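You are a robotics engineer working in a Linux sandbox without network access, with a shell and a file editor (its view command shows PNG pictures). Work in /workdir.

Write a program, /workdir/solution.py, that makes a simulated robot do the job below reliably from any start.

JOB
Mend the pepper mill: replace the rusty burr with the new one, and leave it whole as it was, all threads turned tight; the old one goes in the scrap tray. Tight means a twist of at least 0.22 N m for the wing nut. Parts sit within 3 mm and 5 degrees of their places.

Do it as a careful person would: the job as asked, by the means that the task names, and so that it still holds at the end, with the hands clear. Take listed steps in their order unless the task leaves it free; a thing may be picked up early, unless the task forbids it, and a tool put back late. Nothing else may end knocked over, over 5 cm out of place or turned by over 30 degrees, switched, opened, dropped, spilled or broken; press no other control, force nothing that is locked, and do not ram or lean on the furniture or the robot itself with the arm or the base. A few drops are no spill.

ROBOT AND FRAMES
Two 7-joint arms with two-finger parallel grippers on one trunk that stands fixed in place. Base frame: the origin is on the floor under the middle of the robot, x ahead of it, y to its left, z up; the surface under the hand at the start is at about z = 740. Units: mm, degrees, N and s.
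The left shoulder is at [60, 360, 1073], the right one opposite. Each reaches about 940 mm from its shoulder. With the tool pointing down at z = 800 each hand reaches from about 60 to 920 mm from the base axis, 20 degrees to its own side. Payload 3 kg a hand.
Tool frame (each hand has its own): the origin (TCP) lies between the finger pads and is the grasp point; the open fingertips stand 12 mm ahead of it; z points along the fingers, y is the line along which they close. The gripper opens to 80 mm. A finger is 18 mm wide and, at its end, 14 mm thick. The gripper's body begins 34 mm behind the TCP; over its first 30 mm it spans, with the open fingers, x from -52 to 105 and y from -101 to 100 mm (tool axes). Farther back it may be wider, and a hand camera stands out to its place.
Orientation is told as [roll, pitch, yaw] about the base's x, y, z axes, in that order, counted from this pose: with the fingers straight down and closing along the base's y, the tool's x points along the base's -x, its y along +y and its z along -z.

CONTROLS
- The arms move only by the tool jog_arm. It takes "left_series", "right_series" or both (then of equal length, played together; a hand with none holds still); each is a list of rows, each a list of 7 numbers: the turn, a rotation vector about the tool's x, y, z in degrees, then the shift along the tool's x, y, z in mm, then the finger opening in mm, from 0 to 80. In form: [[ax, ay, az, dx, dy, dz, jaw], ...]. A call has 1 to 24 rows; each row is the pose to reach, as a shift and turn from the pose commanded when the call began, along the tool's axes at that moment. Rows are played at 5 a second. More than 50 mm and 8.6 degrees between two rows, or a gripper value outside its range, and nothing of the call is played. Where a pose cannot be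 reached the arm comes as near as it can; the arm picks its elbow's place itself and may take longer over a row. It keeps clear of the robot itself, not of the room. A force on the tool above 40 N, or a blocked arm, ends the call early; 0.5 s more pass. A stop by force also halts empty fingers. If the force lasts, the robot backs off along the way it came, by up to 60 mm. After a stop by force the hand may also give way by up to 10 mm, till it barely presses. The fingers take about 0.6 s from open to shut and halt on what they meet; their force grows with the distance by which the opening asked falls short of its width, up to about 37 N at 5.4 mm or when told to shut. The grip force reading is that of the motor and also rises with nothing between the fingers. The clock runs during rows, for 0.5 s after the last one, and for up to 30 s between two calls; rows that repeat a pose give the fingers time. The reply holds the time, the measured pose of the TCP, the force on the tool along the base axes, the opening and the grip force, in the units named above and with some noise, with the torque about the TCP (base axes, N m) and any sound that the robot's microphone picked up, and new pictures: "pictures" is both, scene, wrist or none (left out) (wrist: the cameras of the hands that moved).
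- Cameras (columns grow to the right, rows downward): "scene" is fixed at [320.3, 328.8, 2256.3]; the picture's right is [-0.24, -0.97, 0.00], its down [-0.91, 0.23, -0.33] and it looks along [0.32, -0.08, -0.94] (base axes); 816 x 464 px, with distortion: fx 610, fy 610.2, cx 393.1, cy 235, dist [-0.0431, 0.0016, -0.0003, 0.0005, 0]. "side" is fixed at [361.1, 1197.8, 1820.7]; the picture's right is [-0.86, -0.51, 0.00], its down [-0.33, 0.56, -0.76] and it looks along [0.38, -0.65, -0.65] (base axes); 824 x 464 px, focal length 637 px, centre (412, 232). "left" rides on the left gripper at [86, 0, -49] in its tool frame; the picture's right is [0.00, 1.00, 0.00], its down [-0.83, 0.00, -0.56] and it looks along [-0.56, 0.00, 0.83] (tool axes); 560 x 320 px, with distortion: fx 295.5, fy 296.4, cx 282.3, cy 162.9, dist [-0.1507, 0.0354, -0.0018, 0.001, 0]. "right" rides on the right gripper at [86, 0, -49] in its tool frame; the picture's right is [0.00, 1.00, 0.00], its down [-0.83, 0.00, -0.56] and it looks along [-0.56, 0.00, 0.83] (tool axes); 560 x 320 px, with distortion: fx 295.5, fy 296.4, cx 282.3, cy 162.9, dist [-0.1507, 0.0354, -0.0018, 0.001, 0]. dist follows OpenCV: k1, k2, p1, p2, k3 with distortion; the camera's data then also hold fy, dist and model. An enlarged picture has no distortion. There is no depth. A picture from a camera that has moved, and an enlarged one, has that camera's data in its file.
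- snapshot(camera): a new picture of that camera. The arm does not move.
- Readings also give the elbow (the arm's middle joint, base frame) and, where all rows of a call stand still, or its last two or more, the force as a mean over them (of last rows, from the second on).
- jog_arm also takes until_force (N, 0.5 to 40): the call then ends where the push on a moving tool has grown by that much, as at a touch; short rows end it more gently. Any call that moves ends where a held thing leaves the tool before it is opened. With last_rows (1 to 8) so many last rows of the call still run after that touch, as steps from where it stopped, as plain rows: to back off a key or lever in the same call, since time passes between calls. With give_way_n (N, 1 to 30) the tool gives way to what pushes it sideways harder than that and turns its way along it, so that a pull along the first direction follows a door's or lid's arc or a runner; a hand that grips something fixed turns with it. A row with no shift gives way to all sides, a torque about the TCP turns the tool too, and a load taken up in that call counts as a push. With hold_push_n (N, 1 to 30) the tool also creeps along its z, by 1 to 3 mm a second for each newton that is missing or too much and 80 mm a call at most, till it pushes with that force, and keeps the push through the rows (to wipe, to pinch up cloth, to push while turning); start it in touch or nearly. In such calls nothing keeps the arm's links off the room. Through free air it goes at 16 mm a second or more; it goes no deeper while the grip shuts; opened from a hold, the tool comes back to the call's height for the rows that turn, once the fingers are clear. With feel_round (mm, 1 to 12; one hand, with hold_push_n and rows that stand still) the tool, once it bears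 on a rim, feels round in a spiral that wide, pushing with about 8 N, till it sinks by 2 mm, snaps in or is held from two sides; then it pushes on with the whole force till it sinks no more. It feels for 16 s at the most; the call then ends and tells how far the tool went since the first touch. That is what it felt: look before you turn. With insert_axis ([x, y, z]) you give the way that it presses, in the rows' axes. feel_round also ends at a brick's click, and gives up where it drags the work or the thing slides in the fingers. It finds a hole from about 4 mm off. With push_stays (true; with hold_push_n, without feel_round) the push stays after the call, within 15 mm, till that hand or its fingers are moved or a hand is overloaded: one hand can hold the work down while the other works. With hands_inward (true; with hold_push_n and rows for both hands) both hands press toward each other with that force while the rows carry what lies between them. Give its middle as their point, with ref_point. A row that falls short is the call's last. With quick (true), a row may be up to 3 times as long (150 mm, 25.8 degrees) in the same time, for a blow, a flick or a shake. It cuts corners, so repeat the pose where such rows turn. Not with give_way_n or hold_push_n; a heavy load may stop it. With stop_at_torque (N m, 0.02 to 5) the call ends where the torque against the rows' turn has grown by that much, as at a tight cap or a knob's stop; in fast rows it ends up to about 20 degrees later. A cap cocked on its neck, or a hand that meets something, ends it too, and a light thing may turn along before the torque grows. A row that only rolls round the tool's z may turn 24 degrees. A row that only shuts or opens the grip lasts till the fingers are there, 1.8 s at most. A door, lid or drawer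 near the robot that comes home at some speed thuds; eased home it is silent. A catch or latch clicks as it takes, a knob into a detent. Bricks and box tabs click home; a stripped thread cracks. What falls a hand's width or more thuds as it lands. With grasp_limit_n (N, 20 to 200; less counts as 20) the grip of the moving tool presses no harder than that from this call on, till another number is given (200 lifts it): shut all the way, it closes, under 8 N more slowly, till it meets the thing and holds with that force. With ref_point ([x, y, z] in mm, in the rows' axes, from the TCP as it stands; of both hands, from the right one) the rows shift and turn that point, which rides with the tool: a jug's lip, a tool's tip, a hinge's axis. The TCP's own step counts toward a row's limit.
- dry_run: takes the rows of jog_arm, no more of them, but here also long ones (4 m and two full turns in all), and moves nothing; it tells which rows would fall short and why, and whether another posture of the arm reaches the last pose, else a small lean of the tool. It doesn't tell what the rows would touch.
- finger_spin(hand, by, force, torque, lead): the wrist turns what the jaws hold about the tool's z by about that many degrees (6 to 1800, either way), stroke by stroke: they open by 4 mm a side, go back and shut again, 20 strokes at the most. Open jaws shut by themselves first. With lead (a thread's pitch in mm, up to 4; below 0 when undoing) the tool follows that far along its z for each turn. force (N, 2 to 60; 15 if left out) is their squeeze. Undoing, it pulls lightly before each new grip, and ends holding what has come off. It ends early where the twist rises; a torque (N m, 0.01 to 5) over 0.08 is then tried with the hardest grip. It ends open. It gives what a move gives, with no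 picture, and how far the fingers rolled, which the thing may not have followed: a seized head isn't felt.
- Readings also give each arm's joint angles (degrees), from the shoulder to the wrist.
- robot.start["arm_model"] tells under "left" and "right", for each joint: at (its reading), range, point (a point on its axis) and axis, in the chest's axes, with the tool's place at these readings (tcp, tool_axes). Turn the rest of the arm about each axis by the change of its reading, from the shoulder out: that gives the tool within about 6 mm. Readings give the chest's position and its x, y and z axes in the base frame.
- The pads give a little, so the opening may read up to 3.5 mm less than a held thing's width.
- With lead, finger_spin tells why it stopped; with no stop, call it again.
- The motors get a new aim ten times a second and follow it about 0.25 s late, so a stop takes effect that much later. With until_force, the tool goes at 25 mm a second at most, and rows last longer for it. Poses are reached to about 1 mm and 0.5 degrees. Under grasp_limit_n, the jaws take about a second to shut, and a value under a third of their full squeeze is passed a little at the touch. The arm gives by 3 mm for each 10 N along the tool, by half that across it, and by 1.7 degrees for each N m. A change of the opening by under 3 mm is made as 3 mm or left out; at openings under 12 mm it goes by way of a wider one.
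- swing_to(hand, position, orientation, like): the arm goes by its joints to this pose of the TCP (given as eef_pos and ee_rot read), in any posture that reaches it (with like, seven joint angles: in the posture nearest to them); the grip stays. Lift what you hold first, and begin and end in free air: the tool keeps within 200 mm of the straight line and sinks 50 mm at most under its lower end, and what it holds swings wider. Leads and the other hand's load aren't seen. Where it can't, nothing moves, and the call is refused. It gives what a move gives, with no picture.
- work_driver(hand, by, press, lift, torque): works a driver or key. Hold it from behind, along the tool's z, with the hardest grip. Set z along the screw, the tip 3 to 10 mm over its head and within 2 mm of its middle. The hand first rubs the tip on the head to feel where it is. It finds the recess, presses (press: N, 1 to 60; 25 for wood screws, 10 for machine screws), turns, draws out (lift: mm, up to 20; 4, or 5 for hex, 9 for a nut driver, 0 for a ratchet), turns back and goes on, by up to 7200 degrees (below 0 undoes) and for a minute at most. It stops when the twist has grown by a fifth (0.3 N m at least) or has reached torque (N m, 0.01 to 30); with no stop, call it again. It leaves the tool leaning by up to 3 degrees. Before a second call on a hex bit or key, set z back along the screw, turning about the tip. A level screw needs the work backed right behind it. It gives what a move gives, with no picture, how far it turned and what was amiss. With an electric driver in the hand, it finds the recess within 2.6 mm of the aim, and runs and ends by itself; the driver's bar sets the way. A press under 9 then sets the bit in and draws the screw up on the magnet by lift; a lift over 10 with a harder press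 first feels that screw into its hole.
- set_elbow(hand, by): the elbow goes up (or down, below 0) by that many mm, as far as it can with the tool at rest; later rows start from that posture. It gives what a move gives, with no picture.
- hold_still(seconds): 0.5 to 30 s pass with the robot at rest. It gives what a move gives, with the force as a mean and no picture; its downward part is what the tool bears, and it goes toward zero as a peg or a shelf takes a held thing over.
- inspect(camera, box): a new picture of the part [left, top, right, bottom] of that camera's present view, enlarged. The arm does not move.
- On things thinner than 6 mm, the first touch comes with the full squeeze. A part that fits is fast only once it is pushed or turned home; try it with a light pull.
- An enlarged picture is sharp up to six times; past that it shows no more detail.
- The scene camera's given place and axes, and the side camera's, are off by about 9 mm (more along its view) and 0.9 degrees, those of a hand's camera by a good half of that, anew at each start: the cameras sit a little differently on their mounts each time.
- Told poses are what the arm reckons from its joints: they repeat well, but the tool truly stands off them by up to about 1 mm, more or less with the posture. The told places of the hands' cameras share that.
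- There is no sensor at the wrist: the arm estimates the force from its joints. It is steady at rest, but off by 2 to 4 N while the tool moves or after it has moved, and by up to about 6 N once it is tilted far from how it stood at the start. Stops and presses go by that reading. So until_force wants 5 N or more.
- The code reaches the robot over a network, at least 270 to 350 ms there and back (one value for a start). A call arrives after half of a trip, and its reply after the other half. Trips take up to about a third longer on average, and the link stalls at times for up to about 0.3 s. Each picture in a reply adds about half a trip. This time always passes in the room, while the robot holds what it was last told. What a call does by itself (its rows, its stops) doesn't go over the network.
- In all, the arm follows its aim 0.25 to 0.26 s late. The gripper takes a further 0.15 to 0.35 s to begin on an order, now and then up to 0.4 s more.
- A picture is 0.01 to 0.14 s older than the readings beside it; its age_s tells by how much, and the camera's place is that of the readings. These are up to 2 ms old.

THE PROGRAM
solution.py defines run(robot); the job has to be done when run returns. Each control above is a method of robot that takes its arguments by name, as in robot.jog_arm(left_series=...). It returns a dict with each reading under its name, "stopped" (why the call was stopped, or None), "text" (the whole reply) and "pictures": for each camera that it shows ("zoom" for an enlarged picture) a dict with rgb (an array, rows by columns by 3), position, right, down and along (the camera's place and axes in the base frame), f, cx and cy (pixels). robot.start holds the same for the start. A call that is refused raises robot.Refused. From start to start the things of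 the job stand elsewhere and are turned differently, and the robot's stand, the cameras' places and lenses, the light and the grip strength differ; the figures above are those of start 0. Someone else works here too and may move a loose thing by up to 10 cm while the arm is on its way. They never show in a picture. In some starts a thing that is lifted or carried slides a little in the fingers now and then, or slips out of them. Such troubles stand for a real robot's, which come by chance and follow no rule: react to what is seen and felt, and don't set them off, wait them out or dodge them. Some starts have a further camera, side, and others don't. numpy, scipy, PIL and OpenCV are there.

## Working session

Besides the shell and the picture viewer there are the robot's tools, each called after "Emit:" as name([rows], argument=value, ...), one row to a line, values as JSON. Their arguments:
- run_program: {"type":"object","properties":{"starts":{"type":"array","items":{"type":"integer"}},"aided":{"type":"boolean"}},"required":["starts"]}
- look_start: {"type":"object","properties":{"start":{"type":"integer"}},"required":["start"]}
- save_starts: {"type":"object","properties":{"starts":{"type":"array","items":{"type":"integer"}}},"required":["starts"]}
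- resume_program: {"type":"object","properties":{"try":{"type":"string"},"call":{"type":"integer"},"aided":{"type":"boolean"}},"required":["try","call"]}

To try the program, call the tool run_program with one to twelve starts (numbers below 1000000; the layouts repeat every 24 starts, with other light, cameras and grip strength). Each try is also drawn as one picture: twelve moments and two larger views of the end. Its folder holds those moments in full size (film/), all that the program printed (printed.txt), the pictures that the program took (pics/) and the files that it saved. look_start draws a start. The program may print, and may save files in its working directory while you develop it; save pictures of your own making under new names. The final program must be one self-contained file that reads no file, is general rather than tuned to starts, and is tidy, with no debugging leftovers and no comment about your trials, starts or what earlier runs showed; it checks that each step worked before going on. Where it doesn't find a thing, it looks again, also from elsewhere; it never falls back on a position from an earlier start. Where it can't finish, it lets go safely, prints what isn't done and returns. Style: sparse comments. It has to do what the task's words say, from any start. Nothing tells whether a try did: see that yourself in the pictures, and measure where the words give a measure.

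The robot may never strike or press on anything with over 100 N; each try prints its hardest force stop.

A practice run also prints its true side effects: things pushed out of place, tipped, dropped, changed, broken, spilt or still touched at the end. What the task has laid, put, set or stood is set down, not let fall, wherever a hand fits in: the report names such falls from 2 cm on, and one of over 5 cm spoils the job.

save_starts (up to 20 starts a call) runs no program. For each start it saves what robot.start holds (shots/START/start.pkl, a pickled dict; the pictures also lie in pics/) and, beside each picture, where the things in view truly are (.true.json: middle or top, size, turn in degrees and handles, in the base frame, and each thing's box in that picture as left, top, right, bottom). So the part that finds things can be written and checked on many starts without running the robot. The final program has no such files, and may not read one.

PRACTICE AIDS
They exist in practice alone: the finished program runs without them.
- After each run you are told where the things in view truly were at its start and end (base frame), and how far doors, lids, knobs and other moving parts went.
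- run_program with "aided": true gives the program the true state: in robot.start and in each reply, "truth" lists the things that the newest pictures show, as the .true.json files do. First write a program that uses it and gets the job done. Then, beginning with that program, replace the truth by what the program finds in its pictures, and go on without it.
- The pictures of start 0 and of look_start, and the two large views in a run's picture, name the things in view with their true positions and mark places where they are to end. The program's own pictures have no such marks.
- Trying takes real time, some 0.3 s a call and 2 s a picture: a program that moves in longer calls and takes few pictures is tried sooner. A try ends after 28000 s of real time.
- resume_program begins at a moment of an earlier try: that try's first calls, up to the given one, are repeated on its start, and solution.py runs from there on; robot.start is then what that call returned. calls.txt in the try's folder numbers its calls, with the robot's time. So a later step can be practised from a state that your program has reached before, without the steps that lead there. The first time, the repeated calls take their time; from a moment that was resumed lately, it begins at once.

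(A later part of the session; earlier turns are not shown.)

```bash
cd /workdir && cat dev/src/40_job*
```

```text
# ---------------------------------------------------------------- the job

LEAD = 1.25 / 360
IN_HAND = (1, 0.3, 4, 1.5, 4, 2)
RINGS = [r * unit(a + 20 * r) for r, n in ((0, 1), (1.3, 6), (2.7, 10), (4.2, 14)) for a in np.arange(n) * 360 / n]
TWISTS = (0, 10, 20, 30, 40, 50, 5, 15, 25, 35, 45, 55)
HEX_PLAY = 7.0
ROUND_ABOUT = ((108, 0, 185), (18, 0, 185), (-72, 0, 185), (-152, 25, 200))


class OutOfReach(Trouble):
    """A loose part cannot be seen or gripped."""


def diameters(x, z, width):
    return [((x, 0, z), unit(angle), width) for angle in range(0, 180, 10)]


class Part:
    """`grips` are the usual tool poses in the part's frame, the best first, and `turn` is the handiest yaw for them.
    `pinches` are further holds, as (middle, direction, width). `period` is the part's symmetry, `rise` frees it
    from the mill, `beside` is where it is best parked, counted from the mill, and `stance` is its tilt there."""

    def __init__(self, name, solids, grips, pinches, opening, width, turn, period, rise, beside, stance=0):
        self.name, self.solids, self.grips, self.pinches = name, solids, grips, pinches
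        self.opening, self.width, self.turn, self.period = opening, width, turn, period
        self.rise, self.beside, self.stance = rise, beside, stance
        self.centre = np.average([solid.points.mean(axis=0) for solid in solids], 0, [solid.volume for solid in solids])
        self.home = self.pose = self.hold = self.arm = None
        self.lost = self.done = self.confirmed = False

    @property
    def now(self):
        return self.pose if self.arm is None else self.arm.pose @ self.hold

    @property
    def spot(self):
        return apply(self.pose, self.centre)

    @property
    def mounted(self):
        return not self.lost and apart(self.now[:3, 3], self.home[:3, 3]) < 12 and tilt_of(self.now) < 25


def make_parts():
    x, y, z = np.eye(3)
    crank = Part("crank", CRANK, [tool_at((0, 0, 13.5), yaw) for yaw in (180, 0)],
                 diameters(0, 8, 23.5) + diameters(74, 22, 25) + [((38, 0, 2.5), y, 13.6), ((38, 0, 2.5), z, 5)],
                 opening=45, width=23.7, turn=-170, period=360, rise=30, beside=(-100, 450))
    nuts = [Part("wing nut", NUT, [tool_at((0, 0, 13.3), 0)],
                 [((0, 0, 14.5), x, 36.5), ((0, 0, 6), y, 16.5), *[((0, -2 * s, 9), (0, 0.5 * s, 0.866), 19) for s in (-1, 1)]],
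                 opening=44, width=16.0, turn=10, period=180, rise=20, beside=(-160, aside)) for aside in (350, 270)]
    bridge = Part("bridge", BRIDGE, [tool_at((0, 0, 25), 0)],
                  diameters(0, 18, 23.7) + [((along, 0, 5), *way) for along in (-45, -25, 25, 45) for way in ((y, 23.6), (z, 10))],
                  opening=45, width=23.7, turn=-80, period=180, rise=66, beside=(-170, 130))
    hopper = Part("hopper", HOPPER, [frame((0, -42, 63.8), roll=20) @ tool_at((-1, -4.5, -6), 0, -45)], diameters(0, 12, 56),
                  opening=24, width=7.0, turn=-90, period=15, rise=132, beside=(-20, 185))
    shank = [pinch for height in (55, 75, 100) for pinch in diameters(0, height, 11.8)]
    rusty = Part("rusty burr", burr_solids("rust"), [tool_at((0, 0, 63), 0, -60) @ frame(-3 * UP)], shank,
                 opening=36, width=11.6, turn=-10, period=5, rise=30, beside=(-170, -300), stance=97)
    burr = Part("new burr", burr_solids("steel"),
                [tool_at((0, 0, 104), 0, -25), tool_at((0, 0, 97), 0, -45), tool_at((0, 0, 73), 0, -50) @ frame(-5.5 * UP)],
                shank, opening=40, width=11.8, turn=10, period=5, rise=30, beside=(-170, 0), stance=97)
    return crank, *nuts, bridge, hopper, rusty, burr


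class Job:
    def __init__(self, robot):
        self.robot = robot
        self.left, self.right = Arm(robot, "left"), Arm(robot, "right")
        self.parts = make_parts()
        self.crank, *self.nuts, self.bridge, self.hopper, self.rusty, self.burr = self.parts
        self.covers = self.parts[:5]
        self.mill = self.tray = self.block = self.spare_block = None
        self.table, self.strokes, self.to_do, self.failed_grips = TABLE, 0, [], []
        self.chance = np.random.default_rng(0)

    def things(self, *without):
        things = [(solids, pose) for solids, pose in ((BASE, self.mill), (TRAY_WALLS, self.tray), (BLOCK, self.block),
                                                      (BLOCK, self.spare_block)) if solids not in without]
        things += [(part.solids, part.now) for part in self.parts if part not in without and not part.lost]
        return [(solids, pose) for solids, pose in things if pose is not None]

    def owner(self, part):
        return self.right if part is self.rusty else self.left

    def withdraw(self, arm):
        rest = tool_at(arm.shoulder + (320, 140 * arm.sign, 25), 0)
        if not arm.near(rest, 20, 20):
            arm.go(rest, height=ALOFT + 60)

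    def make_room(self, arm):
        self.withdraw(self.right if arm is self.left else self.left)

    def view_of(self, arm, point, turn, pitch, distance):
        """A picture of a point, the hand turned from the arm's bearing."""
        self.make_room(arm)
        for more in range(0, 200, 20):
            pose = arm.aimed_at(point, arm.bearing(point) + turn * arm.sign, pitch, distance + more)
            if pose[2, 3] > TABLE + 240 or clearance(apply(pose, hand_points(arm.jaw)), self.things()) > 28:
                break
        with suppress(Blocked):
            arm.go(pose, height=ALOFT)
        return arm.look()

    # ------------------------------------------------------------ finding

    def overviews(self):
        """Pictures of the whole table, first from the fixed cameras and then from the hands."""
        for camera in ("scene", "side"):
            if camera in self.robot.start["pictures"]:
                self.withdraw(self.right)
                self.withdraw(self.left)
                yield View(self.robot.snapshot(camera=camera)["pictures"][camera], np.eye(4))
        for arm, bearing in product((self.left, self.right), (-30, -5, 20)):
            yield self.view_of(arm, (arm.shoulder + 720 * unit(bearing * arm.sign)) * (1, 1, 0) + TABLE * UP, 0, 10, 450)

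    def survey(self):
        seen = []
        for view in self.overviews():
            seen.append(view)
            found = sightings(view, TOP)
            if found and found[0][0] > 0.4 and self.measure_mill(found[0][1]):
                break
        else:
            raise Trouble("the mill is not to be seen")
        self.adjust_right_camera()
        self.tray = self.seek(self.right, TRAY, seen, self.tray_in, "scrap tray")
        self.block = self.seek(self.left, BLOCK, seen, self.block_in, "new burr")
        self.burr.pose = raised(self.block, 5)

    def measure_mill(self, rough):
        """Fit the mill and the hand camera's mounting to views from all round."""
        arm = self.left
        view = self.view_of(arm, apply(rough, 145 * UP), 18, 0, 280)
        found = sightings(view, TOP)
        if not found or found[0][0] < 0.35:
            return False
        arm.tint = view.tint
        pose, _ = fit(TOP, found[0][1], [view], (10, 10, 0, 0, 0, 8), reach=14)
        views = [view] + [self.view_of(arm, apply(pose, 145 * UP), *stand) for stand in ((18, -35, 250), *ROUND_ABOUT, (-72, -30, 240))]
        pose, share = fit(TOP, pose, views, (10, 10, 10, 0, 0, 5), reach=10, camera_slack=(5, 5, 5, 0.6, 0.6, 0.6))
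        note("mill", pose, share)  #DEV
        if share < 0.45:
            return False
        arm.fix, self.table = inverse(view.told) @ view.pose, pose[2, 3]
        self.mill = frame(pose[:3, 3], nearest(yaw_of(pose), arm.bearing(pose[:3, 3]) - 90, 180))
        places = ((0, 171), (-60, 142), (60, 142), (0, 132), (0, 68), (0, 53), (0, 53))
        for part, (x, z) in zip(self.parts, places):
            part.home = self.mill @ frame((x, 0, z))
            part.pose = None if part is self.burr else part.home
        for part in (self.crank, *self.nuts):
            pose, share = self.pointing(part, views[2:6])
            part.home = part.pose = frame(part.home[:3, 3], yaw_of(pose))
            note("first " + part.name, pose, share)  #DEV
        return True

    def pointing(self, part, views):
        """Fit the crank or a wing nut at its place, whichever way it points."""
        marks = CRANK[2:3] if part is self.crank else NUT
        masks = [colour_mask(view, marks) for view in views]
        turns = [part.home @ frame(yaw=yaw) for yaw in range(0, part.period, 5)]
        best = max(turns, key=lambda turn: sum(overlap(view, marks, turn, *mask) for view, mask in zip(views, masks)))
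        return fit(part.solids, best, views, (0.5, 0.5, 3, 1, 3, 5), reach=4, others=self.things(part))

    def adjust_right_camera(self):
        arm = self.right
        views = [self.view_of(arm, apply(self.mill, 130 * UP), *stand) for stand in ((70, -10, 300), (0, -25, 240), (-70, -10, 300))]
        _, share = fit(TOP, self.mill, views, (0,) * 6, reach=10, camera_slack=(5, 5, 5, 0.6, 0.6, 0.6))
        note("right camera", inverse(views[0].told) @ views[0].pose, share)  #DEV
        if share > 0.35:
            arm.fix, arm.tint = inverse(views[0].told) @ views[0].pose, views[0].tint

    def seek(self, arm, solids, seen, confirm, name):
        """Take a closer look at whatever may be a thing, till it is confirmed."""
        for view in chain(seen, self.overviews()):
            tried = []
            for score, pose in sightings(view, solids, self.things()):
                place = pose[:3, 3]
                if score > 0.3 and 400 < apart(place, arm.shoulder) < 930 and all(apart(place, old) > 40 for old in tried):
                    tried.append(place)
                    pose = confirm(self.view_of(arm, place, 0, 0, 340))
                    if pose is not None:
                        return pose
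        raise Trouble(f"the {name} is not to be seen")

    def tray_in(self, view):
        known = self.things(TRAY_WALLS)
        for score, pose in sightings(view, TRAY, known)[:2]:
            pose, share = fit(TRAY, pose, [view], (8, 8, 0, 0, 0, 8), reach=12, others=known)
            note("tray", pose, share, score)  #DEV
            if score > 0.5 and share > 0.35:
                return pose
        return None

    def block_in(self, view):
        """The block in which the new burr stands."""
        known = self.things(self.burr, BLOCK)
        for score, pose in sightings(view, BLOCK, known)[:3]:
            pose, share = fit(STOCK, pose, [view], (8, 8, 0, 0, 0, 10), reach=10, others=known)
            ring = view.project(apply(pose, [13 * unit(a) + 21 * UP for a in range(0, 360, 30)]))
            wood = likeness(view.sample(ring[None]), view.table)["wood"].mean()
            note("block", pose, share, score, wood)  #DEV
            if score > 0.3 and share > 0.45:
                if wood < 0.4:
                    return pose
                self.spare_block = pose
        return None

    def in_block(self, part):
        return part is self.burr and apart(part.pose[:3, 3], self.block[:3, 3]) < 5 and tilt_of(part.pose) < 10

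    def sighted(self, part, view):
        """Bring a resting part's pose up to date from a picture, if it is about where it was."""
        if self.in_block(part):
            pose, share = fit(STOCK, self.block, [view], (3, 3, 0, 0, 0, 4), reach=5, others=self.things(part, BLOCK))
            note("sighted block", pose, share)  #DEV
            if share > 0.45:
                self.block, part.pose = pose, pose @ inverse(self.block) @ part.pose
            return share > 0.45
        slack = (3, 3, 0, 0, 0, 4 * (part.period >= 180)) if tilt_of(part.pose) < 1 else (1.5, 1.5, 0.5, 2, 2, 3)
        pose, share = fit(part.solids, part.pose, [view], slack, 4, frame(part.spot), self.things(part))
        note("sighted " + part.name, pose, share, part.pose)  #DEV
        if share > 0.35:
            part.pose = pose
        return share > 0.35

    def search(self, part):
        """Find a part that is not where it was, however it lies."""
        last = part.spot * (1, 1, 0) + self.table * UP
        arm, known, tried = self.arm_for(last), self.things(part), []
        stocked, part.lost = self.in_block(part), True
        if not stocked and apart(last, part.home[:3, 3]) < 60 and self.examine(part, apply(part.home, part.centre)):
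            return
        around = (self.view_of(arm, last, *stand) for stand in ((0, 15, 430), (-80, 5, 430), (70, 5, 430), (-170, 20, 430)))
        for view in chain(around, self.overviews()):
            block = self.block_in(view) if stocked else None
            if block is not None:
                self.block, part.pose, part.lost = block, raised(block, 5), False
                return
            spots = sorted(patches(view, part.solids, known), key=lambda entry: apart(entry[1], last) / 250 - entry[0])
            for spot in [spot for _, spot in spots if all(apart(spot, old) > 35 for old in tried)][:2]:
                tried.append(spot)
                if len(tried) < 16 and self.examine(part, spot):
                    return
        raise OutOfReach(f"the {part.name} is not to be found")

    def arm_for(self, spot):
        return self.left if spot[1] > -50 else self.right

    def examine(self, part, spot):
        """Look at a spot from three sides, and take down the part's pose if it is there."""
        arm, known, length = self.arm_for(spot), self.things(part), length_of(part.solids)
        views = [self.view_of(arm, spot, turn, pitch, np.clip(4 * length, 190, 340)) for turn, pitch in ((70, 0), (0, 15), (-80, 0))]
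        hints = [raised(part.home, by) @ frame(yaw=yaw) for by in (0, 7, 14) for yaw in range(0, part.period, 10)]
        pose, cover, share = locate(part.solids, views, known, spot, hints * (apart(spot, part.home[:3, 3]) < 60))
        note("examine " + part.name, pose, cover, share, spot, tilt_of(pose), lowest(part.solids, pose))  #DEV
        buried = clearance(apply(pose, [part.centre]), [(BASE[:3], self.mill)]) < 0
        plain = cover > 0.1 and share > 0.25 and cover + share > 0.58
        if buried or not (plain or cover > 0.25 and self.in_hopper(part, pose)):
            return False
        if lowest(part.solids, pose) < self.table + 3:
            pose = frame(pose[:3, 3], yaw_of(pose)) if tilt_of(pose) < 10 else pose
            pose = raised(pose, self.table - lowest(part.solids, pose))
        part.pose, part.lost = pose, False
        return True

    def on_table(self, part):
        return not part.lost and lowest(part.solids, part.pose) < self.table + 6

    def in_hopper(self, part, pose):
        return part in self.nuts and clearance(apply(pose, [part.centre]), [(HOPPER, self.hopper.now)]) < 0

    # ------------------------------------------------------------ gripping

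    def grounded(self, tool, opening):
        """The tool pose, raised as far as the table demands."""
        return raised(tool, max(self.table + sag(tool, opening) - tool[2, 3], 0))
< truncated lines 281-543 >
...:
                            arm.shift(30 * UP, pace=8)
        raise Trouble(f"the {part.name} does not get to its place")

    def park(self, part):
        def lay_aside(part):
            self.lift(part)
            pose, _, room = self.best_grip(part.arm, part, places.pop(), [inverse(part.hold)]) if places else (None, None, 0)
            self.set_down(part, pose if room > 0 else self.usual_place(part))
            return True

        places = [self.usual_place(part)]
        self.handle(part, lay_aside, self.on_table)

    def take_off(self, part):
        """Park a part of the mill. If it falls where the other parts bar the way, it is left for later."""
        if part.mounted:
            part.done = False
            try:
                self.park(part)
            except OutOfReach:
                note("LEFT FOR LATER " + part.name)  #DEV
                if part.mounted:
                    raise

    def empty_hopper(self):
        """Tip the hopper out low over bare table. Returns its tipped pose."""
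        def pour(part):
            self.lift(part)
            tool = place @ grip
            tips = [frame((*tool[:2, 3], self.table + 90), heading(place[:3, 1]) - 90, angle) @ frame(-grip[:3, 3]) @ grip
                    for angle in (0, 40, 80, 125)]
            self.carry(part, tips[0] @ part.hold, 0)
            stopped = part.arm.move(tips[-1], via=tips[1:-1], rest=3)
            note("POURED", stopped, part.arm.pose)  #DEV
            part.arm.move(tips[0], via=tips[-2:0:-1])
            self.set_down(part, part.pose)
            return True

        grip = self.hopper.grips[0]
        place = self.free_place(self.left, self.hopper, (-60, 320), (-100, -80, -120), grip, frame(pitch=125))
        self.handle(self.hopper, pour, self.on_table)
        return place

    def fetch_strays(self):
        for part in self.covers:
            if not self.on_table(part):
                with suppress(OutOfReach):
                    self.search(part)
                if part in self.nuts and (part.lost or self.in_hopper(part, part.pose)):
                    part.pose, part.lost = self.empty_hopper(), True
            if not self.on_table(part):
                self.park(part)

    def clear_base(self):
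        """Fetch whatever has fallen onto the mill or into the hopper. The burr comes out first if it bars the way."""
        try:
            self.fetch_strays()
        except OutOfReach:
            self.scrap()
            self.take_off(self.burr)
            self.fetch_strays()

    def insert(self, part, home):
        """Lower the held part into place, trying round about wherever it bears too early."""
        arm, slack = part.arm, 10.5 if part in self.nuts else 3.5
        tries = [(offset, 0) for offset in RINGS]
        if part is self.crank:
            sense = 1 if arm.angles(arm.pose)[2] < arm.bearing(arm.at) - 45 else -1
            tries = [(offset, sense * twist) for offset, twist in zip(RINGS[:1] * 5 + RINGS[:7] * 2 + RINGS, cycle(TWISTS))]
        centre, level, count = home, np.inf, 0
        while count < len(tries):
            offset, twist = tries[count]
            aim = frame(offset) @ centre
            goal = aim @ frame(yaw=twist) @ inverse(part.hold)
            if level < np.inf:
                arm.shift(4 * UP)
            arm.settle(raised(goal, min(level + 4.5, part.rise)))
            height = arm.lower(raised(goal, -4)) - 4
            if slack < height < level - 4:
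                self.check_hold(part)
                height = part.now[2, 3] - home[2, 3]
            note("insert " + part.name, height, offset, twist)  #DEV
            if height < slack:
                if part is self.crank:
                    for turn in (-twist - HEX_PLAY, 2 * HEX_PLAY, -HEX_PLAY):
                        arm.shift(0.2 * UP, turn, spin=5)
                return True
            if height < level - 1.2:
                centre, level, count = aim, height, 0
            count += 1
        return False

    def mount(self, part):
        arm = part.arm
        self.lift(part)
        for _ in range(3):
            home, _, room = self.best_grip(arm, part, part.home, [inverse(part.hold)])
            if part in self.nuts:
                home, room = frame(home[:3, 3], arm.bearing(home[:3, 3]) + 100), 0
            note("mount " + part.name, home, room)  #DEV
            if room < -3:
                break
            self.carry(part, home, part.rise + 3)
            if not self.check_hold(part):
                break
        if room < -3 or not self.insert(part, home):
            arm.shift(part.rise * UP, pace=8)
            self.set_down(part, self.usual_place(part))
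            return False
        if part in self.nuts:
            self.screw(part)
        self.release(part)
        return self.seated(part, home)

    def seated(self, part, home):
        """See whether a part that has just been let go sits in its place."""
        views = []
        for stands in (ROUND_ABOUT[2:0:-1], ROUND_ABOUT[::3]):
            views += [self.view_of(self.left, apply(self.mill, 145 * UP), *stand) for stand in stands]
            if part in (self.crank, *self.nuts):
                pose, share = self.pointing(part, views)
            else:
                pose, share = fit(part.solids, home, views, (1, 1, 3, 2, 2, 3), reach=5, others=self.things(part))
            note("seated " + part.name, pose, share, inverse(home) @ pose)  #DEV
            askew = part is self.crank and abs(yaw_of(inverse(home) @ pose)) > 4
            placed = apart(pose[:3, 3], home[:3, 3]) < 3 and -7 < pose[2, 3] - home[2, 3] < 3
            if share > 0.35 and placed and tilt_of(pose) < 5 and not askew:
                part.pose = frame(home[:3, 3], yaw_of(pose))
                return True
        if share > 0.5:
            part.pose = pose
        else:
            self.search(part)
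        return False

    def put_on(self, part):
        if not part.done:
            self.handle(part, self.mount)
            part.done = True

    # ------------------------------------------------------------ threads

    def wind_back(self, nut, turn, rise=0.0):
        """Let go of the nut and turn the hand half round."""
        self.left.holding = False
        self.left.play([[0, 0, 0, 0, 0, -rise, 0], [0, 0, 0, 0, 0, -rise, nut.opening]]
                       + [[0, 0, -turn * k / 8, 0, 0, -rise, nut.opening] for k in range(1, 9)])

    def stroke(self, turn, after=(), **options):
        """Grip the nut and turn it along its thread."""
        arm = self.left
        rows = [[0, 0, -turn * k / 8, 0, 0, -LEAD * turn * k / 8, 0] for k in range(9)]
        stopped = arm.play(rows + [np.add(rows[-1], (0, 0, 0, 0, 0, -rise, 0)) for rise in after], **options)
        if not 11 < arm.gap < 24:
            raise Slipped("the wing nut is not in the fingers")
        return stopped

    def unscrew(self, nut):
        arm = self.left
        turn = np.clip(arm.bearing(arm.at) + 100 - arm.angles(arm.pose)[2], 0, 188)
        for stroke in range(24):
            level = arm.at[2] + LEAD * turn
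            self.stroke(turn, after=(4.5, 4.5))
            note("undo", stroke, arm.at[2] - level, arm.at, arm.gap)  #DEV
            if arm.at[2] - level > 2.8:
                arm.holding, self.strokes = True, max(self.strokes, stroke)
                return
            turn = 180
            sink = 0.6 * (stroke < 4)
            self.wind_back(nut, -turn, -4.5 - sink)
            nut.hold = frame(-sink * UP) @ nut.hold
        raise Trouble("the wing nut does not come off")

    def screw(self, nut):
        """Run a nut that lies on its stud down the thread, and tighten it."""
        arm = self.left
        arm.set_jaw(nut.opening)
        arm.settle(tool_at(nut.home[:3, 3] + 23 * UP, arm.angles(arm.pose)[2]))
        arm.set_jaw(0)
        arm.shift(-UP)
        for stroke in range(self.strokes - 2):
            stopped = self.stroke(-180, stop_at_torque=0.7)
            note("do", stroke, arm.at, arm.angles(arm.pose), arm.gap, arm.read("wrist_torque"), stopped)  #DEV
            if stopped:
                break
            self.wind_back(nut, 180)
        self.tighten(nut)

    def tighten(self, nut):
        arm = self.left
        end = arm.bearing(arm.at) - 80
        for _ in range(30):
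            if arm.angles(arm.pose)[2] < end + 10:
                self.wind_back(nut, 180)
            if not arm.clasp(11, 24):
                raise Slipped("the wing nut is not in the fingers")
            stopped = None
            while not stopped and arm.angles(arm.pose)[2] > end + 5:
                turn = max(end - arm.angles(arm.pose)[2], -92)
                stopped = arm.shift(LEAD * turn * UP, turn, spin=4, stop_at_torque=0.55)
            note("do slowly", arm.at, arm.angles(arm.pose), arm.gap, arm.read("wrist_torque"), stopped)  #DEV
            if stopped and self.resists(nut):
                return
        raise Trouble("the wing nut does not get tight")

    def resists(self, nut):
        """Twist the nut on by small steps, let go and tell whether it was tight."""
        arm = self.left
        for _ in range(8):
            arm.shift((0, 0, 0), -3, rest=2)
            twist = arm.read("wrist_torque")[2]
            note("twist", twist, arm.gap, arm.angles(arm.pose))  #DEV
            if twist > 0.95:
                break
        arm.set_jaw(nut.opening)
        note("tight", twist, arm.read("wrist_torque")[2])  #DEV
        return twist - arm.read("wrist_torque")[2] > 0.65

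    def retighten(self):
        """One nut rocks the bridge a little under the other, so both are tried once more."""
        arm = self.left
        for nut in self.nuts[::-1]:
            place = nut.home[:3, 3]
            tool = tool_at(place + 16 * UP, nearest(yaw_of(nut.pose), arm.bearing(place) + 20, 180))
            arm.go(raised(tool, 30), nut.opening, height=place[2] + 68)
            arm.lower(tool, force=9)
            arm.settle(tool)
            self.tighten(nut)
            arm.shift(30 * UP, pace=10)

    # ------------------------------------------------------------ steps

    def in_tray(self, part):
        points = apply(inverse(self.tray) @ part.pose, corners_of(part.solids))
        return np.all(np.abs(points).max(axis=0) < (92, 62, 48))

    def lay_in_tray(self, part):
        arm = self.right
        self.lift(part)
        if arm.angles(arm.pose)[1] < -20:
            arm.go(tool_at((self.tray[0, 3] - 50, self.tray[1, 3], self.table + 235), 0, -20), height=self.table + 235)
        for _ in range(4):
            along = nearest(yaw_of(self.tray), 170, 180)
            goal = tool_at(self.tray[:3, 3] - 3 * unit(along) + 23 * UP, along, 33)
            arm.go(frame(60 * unit(along)) @ raised(goal, 170), height=self.table + 190)
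            tray, share = fit(TRAY, self.tray, [arm.look()], (6, 6, 0, 0, 0, 5), reach=10, others=self.things(TRAY_WALLS))
            note("tray again", tray, share)  #DEV
            if share > 0.4:
                break
            arm.go(arm.drawn_in(frame(110 * unit(along - 90)) @ raised(arm.pose, 90)))
            tray = self.tray_in(arm.look())
            self.tray = self.tray if tray is None else tray
        else:
            raise Trouble("the scrap tray is not to be found")
        goal, self.tray = tray @ inverse(self.tray) @ goal, tray
        arm.go(raised(goal, 60))
        arm.go(raised(goal, 30))
        height = arm.lower(raised(goal, -12))
        note("tray touch", height - 12)  #DEV
        self.release(part)
        if not self.sighted(part, arm.look()):
            self.search(part)
        return self.in_tray(part)

    def scrap(self):
        """Lay the rusty burr in the tray. Should it fall in, it is laid down anew if a hand can get at it."""
        if not self.rusty.done:
            try:
                self.handle(self.rusty, self.lay_in_tray)
            except OutOfReach:
                if self.rusty.lost or not self.in_tray(self.rusty):
                    raise
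            self.rusty.done = True

    def steps(self):
        near, far = self.nuts
        return [("take off the crank", self.take_off, self.crank),
                ("take off the first wing nut", self.take_off, near),
                ("take off the second wing nut", self.take_off, far),
                ("take off the bridge", self.take_off, self.bridge),
                ("take off the hopper", self.take_off, self.hopper),
                ("clear the base", self.clear_base),
                ("lay the rusty burr in the tray", self.scrap),
                ("put in the new burr", self.put_on, self.burr),
                ("put on the hopper", self.put_on, self.hopper),
                ("put on the bridge", self.put_on, self.bridge),
                ("screw on the first wing nut", self.put_on, far),
                ("screw on the second wing nut", self.put_on, near),
                ("tighten both wing nuts fully", self.retighten),
                ("put on the crank", self.put_on, self.crank)]

    def mend(self):
        """Work through the steps. A part that has fallen into the mill is got out by taking the mill apart again."""
        self.to_do = [("find the mill, the tray and the new burr", self.survey)] + self.steps()
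        self.to_do = self.to_do[resume(self):]  #DEV
        spare_rounds = 2
        while self.to_do:
            checkpoint(self, 15 - len(self.to_do), self.to_do[0][0])  #DEV
            _, action, *parts = self.to_do[0]
            try:
                action(*parts)
                self.to_do.pop(0)
            except OutOfReach as trouble:
                note("OUT OF REACH", trouble)  #DEV
                if not spare_rounds or not parts or self.on_table(parts[0]) or apart(parts[0].spot, self.mill[:3, 3]) > 200:
                    raise
                self.to_do, spare_rounds = self.steps(), spare_rounds - 1

    def finish(self):
        """Put down whatever is still held and take the hands away."""
        for part in self.parts:
            if part.arm is not None:
                with suppress(Trouble, self.robot.Refused):
                    if not part.mounted:
                        self.set_down(part, self.usual_place(part))
            if part.arm is not None:
                with suppress(Trouble, self.robot.Refused):
                    part.arm.lower(raised(part.arm.pose, self.table - part.arm.at[2]))
                    self.release(part)
        for arm in (self.left, self.right):
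            with suppress(Trouble, self.robot.Refused):
                self.withdraw(arm)


def run(robot):
    robot = Logged(robot)  #DEV
    job = Job(robot)
    robot.job = job  #DEV
    try:
        job.mend()
        print("The mill is mended.")
    except Exception as trouble:
        print(f"Stopped: {trouble}. Not done: {'; '.join(step[0] for step in job.to_do)}.")
        note("GAVE UP", traceback.format_exc())  #DEV
    job.finish()
    robot.snapshot(camera="scene")  #DEV
```

```bash
cd /workdir && sed -n 275,548p dev/src/40_job*
```

```text
    # ------------------------------------------------------------ gripping

    def grounded(self, tool, opening):
        """The tool pose, raised as far as the table demands."""
        return raised(tool, max(self.table + sag(tool, opening) - tool[2, 3], 0))

    def room(self, arm, part, tool, opening):
        """The hand's least distance from other things on its way down to a grip; negative where it cannot get there."""
        if not (arm.reaches(tool) and arm.reaches(raised(tool, 25))) or tool[2, 3] - sag(tool, opening) < self.table - 1:
            return -np.inf
        way = (tool, *[raised(backed(tool), by) for by in (0, 25, 70)])
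        known = self.things(part)
        room = min(clearance(np.concatenate([apply(pose, hand_points(opening)) for pose in way]), known),
                   arm.forearm_clearance(tool, known))
        failed = any(hand is arm and np.abs((tool - old)[:3] * (60, 60, 60, 1)).max() < 12 for hand, old in self.failed_grips)
        return min(room, -0.5) if failed else room

    def best_grip(self, arm, part, pose, grips):
        """Of the part's like poses and the grips, the handiest pair that leaves the hand room, with that room."""
        def awkward(tool):
            return abs(nearest(arm.angles(tool)[2] - arm.bearing(tool[:3, 3]) - part.turn * arm.sign, 0)) + 600 * abs(tool[2, 1])

        enough, best = 12 if part.stance else 1, (pose, grips[0], -np.inf)
        for grip in grips:
            tools = [pose @ frame(yaw=turn) @ grip for turn in range(0, 360, part.period)]
            for tool in sorted([tool for tool in tools if abs(tool[2, 1]) < 0.55 and tool[2, 2] < -0.45], key=awkward):
                room = self.room(arm, part, tool, part.opening)
                if room > best[2] + 0.5 or room >= enough:
                    best = tool @ inverse(grip), grip, room
                if room >= enough:
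                    return best
        return best

    def grasp(self, part, arm, grip, widths, opening):
        """Shut the fingers on a part after a last look at it, and tell whether they hold it."""
        self.make_room(arm)
        before, tool, confirmed, part.confirmed = part.pose, part.pose @ grip, part.confirmed, False
        try:
            arm.go(arm.drawn_in(raised(backed(tool), 25)), opening, ALOFT)
            if not self.sighted(part, arm.look()) and not confirmed:
                self.search(part)
                part.confirmed = np.linalg.norm(part.spot - apply(before, part.centre)) < 3
                return False
            if np.linalg.norm((part.pose @ grip - tool)[:3, 3]) > 4 or abs(yaw_of(part.pose @ inverse(before))) > 5:
                return False
            tool = self.grounded(part.pose @ grip, opening)
            arm.go(backed(tool))
            if arm.lower(tool, force=9) < -2.5 * tool[2, 2] + 0.5:
                arm.settle(tool)
                if arm.clasp(*widths):
                    part.arm, part.hold = arm, inverse(tool) @ part.pose
                    note("clasp " + part.name, arm.gap, arm.pose, tool)  #DEV
                    return True
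        except Blocked as trouble:
            note("BLOCKED " + part.name, trouble)  #DEV
        note("missed " + part.name, arm.gap, arm.pose, tool)  #DEV
        self.failed_grips.append((arm, tool))
        arm.set_jaw(opening)
        arm.back_off()
        self.search(part)
        return False

    def usual_plan(self, part):
        """The usual grip as (arm, grip, width, how the part is to lie), if there is room for it."""
        arm, threaded = self.owner(part), part in self.nuts and part.mounted
        part.pose, grip, room = self.best_grip(arm, part, part.pose, [raised(grip, 2.7 * threaded) for grip in part.grips])
        note("grip " + part.name, part.pose, room)  #DEV
        return (arm, grip, part.width, frame(pitch=part.stance)) if threaded or room > -1 else None

    def take(self, part):
        """Get a part into its usual grip."""
        if part.lost:
            self.search(part)
        for attempt in range(12):
            plan = self.usual_plan(part)
            if plan is None or attempt in (5, 9) and not part.mounted:
                self.set_free(part)
            elif tilt_of(part.pose) > 25 and not part.stance:
                self.rearrange(part, part.beside, *plan)
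            elif self.grasp(part, *plan[:2], (part.width - 2.5, part.width + 2.5), part.opening):
                return
        raise OutOfReach(f"the {part.name} cannot be gripped")

    def skew_pinches(self, part):
        """Pinches from all sides, which turn the part as the fingers shut."""
        points, pinches = filling(part.solids), []
        for middle, angle in product({tuple(part.centre), *[pinch[0] for pinch in part.pinches]}, range(0, 180, 20)):
            across, along = unit(angle) @ part.pose[:3, :3], unit(angle + 90) @ part.pose[:3, :3]
            between = (points[np.abs((points - middle) @ along) < 9] - middle) @ across
            if len(between) and np.ptp(between) < 62:
                pinches.append((middle + across * (between.min() + between.max()) / 2, across, np.ptp(between)))
        return pinches

    def pinch_plans(self, part, pinches):
        """Ways to pinch a part and lay it down nearer to its stance, as (cost, grip, width, how it is to lie)."""
        pitches = np.arange(-60, 61, 4)
        leans = np.array([tool_at((0, 0, 0), 0, pitch) for pitch in pitches])
        ups, sags = leans[:, 2, :3], np.array([sag(lean, 40) for lean in leans])
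        corners, plans = corners_of(part.solids), []
        for (middle, direction, width), side in product(pinches, (-1, 1)):
            spot, across = apply(part.pose, middle), side * part.pose[:3, :3] @ direction
            if abs(across[2]) > 0.35:
                continue
            for pitch, lean in zip(pitches, leans):
                attitude = frame(spot, heading(across) - 90, roll=np.degrees(np.arcsin(across[2]))) @ lean
                floor = self.table + 0.3 + sag(attitude, width + 14)
                for along, up in product((-8, -4, 0, 4, 8), (0, 6)):
                    tool = frame(along * unit(heading(across) - 90) + max(up, floor - spot[2]) * UP) @ attitude
                    x, _, z = apply(inverse(tool), spot)
                    if min(9 - abs(x), 12 - z) < 2 or z < -6:
                        continue
                    hold = inverse(tool) @ part.pose
                    heights = -(apply(hold, corners) @ ups.T).min(axis=0)
                    tilts = np.degrees(np.arccos(np.clip(ups @ hold[:3, 2], -1, 1)))
                    weight = apply(hold, part.centre)
                    costs = (np.maximum(abs(tilts - part.stance), 8) + heights + ups @ weight + 0.1 * abs(pitches)
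                             + 10 * np.maximum(sags - heights, 0))
                    cost = (costs.min() + 0.1 * abs(pitch) + 60 * abs(across[2]) - 1.5 * min(9 - abs(x), 12 - z, 6)
                            + 0.15 * np.linalg.norm(weight))
                    plans.append((cost, inverse(hold), width, leans[costs.argmin()] @ hold))
        return plans

    def free_pinch(self, part, pinches):
        itself = [(part.solids, part.pose)]
        options = [(cost + 25 * (arm is not self.owner(part)) + 4 * self.chance.random(), arm, *plan)
                   for cost, *plan in self.pinch_plans(part, pinches) for arm in (self.left, self.right)]
        for _, arm, grip, width, lie in sorted(options, key=lambda option: option[0]):
            tool, opening = part.pose @ grip, width + 16
            if self.room(arm, part, tool, opening) > 1.5:
                way = [apply(backed(tool, by), hand_points(opening)) for by in (0, 15, 35)] + [apply(tool, finger_points(width + 3))]
                if clearance(np.concatenate(way), itself) > 1:
                    return arm, grip, width, lie
        return None

    def set_free(self, part):
        """Lay a part where its usual grip fits, or else clear away a loose part that bars the way to it."""
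        plan = self.free_pinch(part, part.pinches) or self.free_pinch(part, self.skew_pinches(part))
        if plan:
            return self.rearrange(part, part.beside, *plan)
        far_off = max((other.beside for other in self.covers), key=lambda beside: apart(self.mill[:2, 3] + beside, part.spot))
        for other in sorted(self.covers, key=lambda other: apart(other.spot, part.spot)):
            if other is not part and self.on_table(other) and apart(other.spot, part.spot) < 150:
                plan = self.usual_plan(other) or self.free_pinch(other, other.pinches)
                if plan:
                    return self.rearrange(other, far_off, *plan)
        raise OutOfReach(f"the {part.name} lies where no hand can take it")

    def rearrange(self, part, beside, arm, grip, width, lie):
        """Take a part by a grip and lay it in the open; it goes back where it lay if that fails."""
        note("rearrange " + part.name, part.pose, arm.side, part.pose @ grip, width, lie @ grip)  #DEV
        place = self.free_place(arm, part, beside if arm is self.owner(part) else (-170, -130), (-85, -25, 35, 95), grip, lie)
        if self.grasp(part, arm, grip, (2.5, width + 4), width + 16):
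            arm.shift(25 * UP, pace=8)
            try:
                self.set_down(part, place)
            except Blocked:
                arm.shift(30 * UP, pace=8)
                self.set_down(part, part.pose)
            self.search(part)

    # ------------------------------------------------------------ carrying

    def check_hold(self, part):
        """See how the part sits in the fingers, and tell whether it has swung round in them."""
        arm, before = part.arm, part.now
        view, pivot = arm.look(), frame(arm.at, yaw_of(arm.pose))
        solids, slack = part.solids, IN_HAND
        if part is self.burr:
            solids, slack = solids[1:2], (0.2, 0.2, 4, 0, 6 * (tilt_of(part.pose) > 20), 0)
        pose, share = fit(solids, before, [view], slack, 7, pivot)
        if share < 0.5:
            mask = colour_mask(view, part.solids, self.things(part), 0)
            swings = [arm.pose @ frame(slide * UP, pitch=pitch) @ part.hold for pitch in range(-90, 91, 6) for slide in (0, 6)]
            for swing in sorted(swings, key=lambda swing: -overlap(view, part.solids, swing, *mask))[:3]:
                other, other_share = fit(solids, swing, [view], slack, 7, pivot)
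                if other_share > max(share + 0.15, 0.5):
                    pose, share = other, other_share
        note("hold " + part.name, inverse(arm.pose) @ pose, share, inverse(pivot) @ pose, inverse(pivot) @ before)  #DEV
        if share > 0.35:
            part.hold = inverse(arm.pose) @ pose
        return tilt_of(inverse(before) @ part.now) > 8

    def lift(self, part):
        mounted = part.mounted
        if mounted and part in self.nuts:
            self.unscrew(part)
        part.arm.shift((part.rise if mounted else 25) * UP, pace=8)

    def carry(self, part, pose, above):
        """Bring the held part over a pose."""
        goal = pose @ inverse(part.hold)
        hang = max(goal[2, 3] - lowest(part.solids, pose), part.arm.at[2] - lowest(part.solids, part.now))
        part.arm.go(raised(goal, above), height=self.table + (180 if part.stance else 205) + hang)

    def release(self, part):
        arm, part.pose, part.arm = part.arm, part.now, None
        arm.set_jaw(min(max(part.opening, arm.gap + 14), 80))
        arm.back_off()

    def free_place(self, arm, part, beside, turns, grip, lie):
        """A pose on bare table near a spot beside the mill, with room for the hand at one of the turns from its bearing."""
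        wish, known, corners = self.mill[:3, 3] + (*beside, 0), self.things(part), corners_of(part.solids)
        spots = [spot for spot in wish + lattice((-240, 240), (-240, 240), (0, 0), 20)
                 if all(480 < apart(spot, hand.shoulder) < 725 for hand in (arm, self.owner(part)))]
        for stand in ((0, 15, 430), (-60, 15, 480), (60, 15, 480)):
            view = self.view_of(arm, wish, *stand)
            bare = likeness(cv2.medianBlur(view.rgb, 5), view.table)["table"] > 0.4
            for spot, turn in product(sorted(spots, key=lambda spot: apart(spot, wish)), turns):
                pose = frame(yaw=arm.bearing(spot) + turn * arm.sign - arm.angles(lie @ grip)[2]) @ lie
                low, high = apply(pose, corners).min(axis=0), apply(pose, corners).max(axis=0)
                offset = spot - np.append((low + high)[:2] / 2, low[2])
                pose, ground = frame(offset) @ pose, offset + lattice(*zip(low[:2] - 25, high[:2] + 25), (low[2], low[2]), 6)
                pixels, tool = view.project(ground), self.grounded(pose @ grip, part.opening)
                if (view.shows(pixels).all() and bare[tuple(pixels.astype(int).T[::-1])].mean() > 0.97
                        and clearance(ground + 5 * UP, known) > 10 and self.room(arm, part, tool, part.opening) > 12):
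                    note("place for " + part.name, pose)  #DEV
                    return pose
        raise Trouble(f"there is no room for the {part.name}")

    def usual_place(self, part):
        grip = part.grips[0] if part.arm is None else inverse(part.hold)
        if part is self.burr:
            return frame(self.block[:3, 3] + 5 * UP, self.left.bearing(self.block[:3, 3]) - yaw_of(grip @ tool_at((0, 0, 0), 0)))
        turns = [part.turn + more for more in (0, 30, -30, 90)]
        return self.free_place(self.owner(part), part, part.beside, turns, grip, frame(pitch=part.stance))

    def set_down(self, part, pose):
        arm = part.arm
        goal = pose @ inverse(part.hold)
        self.carry(part, pose, 40)
        for _ in range(3):
            swung = self.check_hold(part)
            better = pose @ inverse(part.hold)
            if not swung or self.room(arm, part, raised(better, 3), arm.gap) > 0:
                goal = better
            if not swung:
                break
            goal = raised(goal, self.table - lowest(part.solids, goal @ part.hold))
            arm.go(raised(goal, 40))
        arm.go(raised(goal, 20))
        height = arm.lower(raised(goal, -8)) - 8
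        note("set down " + part.name, height)  #DEV
        if height > 12:
            raise Blocked(f"something lies where the {part.name} was to go")
        self.release(part)
        if tilt_of(part.pose) < 10:
            part.pose = frame((*part.pose[:2, 3], pose[2, 3]), yaw_of(part.pose))

    def handle(self, part, deliver, settled=lambda part: False):
        """Take a part and deliver it, beginning anew wherever it slips away or does not get there."""
        for _ in range(8):
            try:
                if part.arm is None:
                    self.take(part)
                if deliver(part):
                    return
            except Slipped:
                arm, part.pose, part.arm = part.arm, part.now, None
                note("SLIPPED " + part.name, part.pose)  #DEV
                arm.set_jaw(part.opening)
                self.search(part)
                if settled(part):
                    return
            except Blocked as trouble:
                note("BLOCKED " + part.name, trouble)  #DEV
                for arm in (self.left, self.right):
                    if arm.at[2] < self.table + 220:
                        with suppress(Slipped):
                            arm.shift(30 * UP, pace=8)
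        raise Trouble(f"the {part.name} does not get to its place")

    def park(self, part):
        def lay_aside(part):
```

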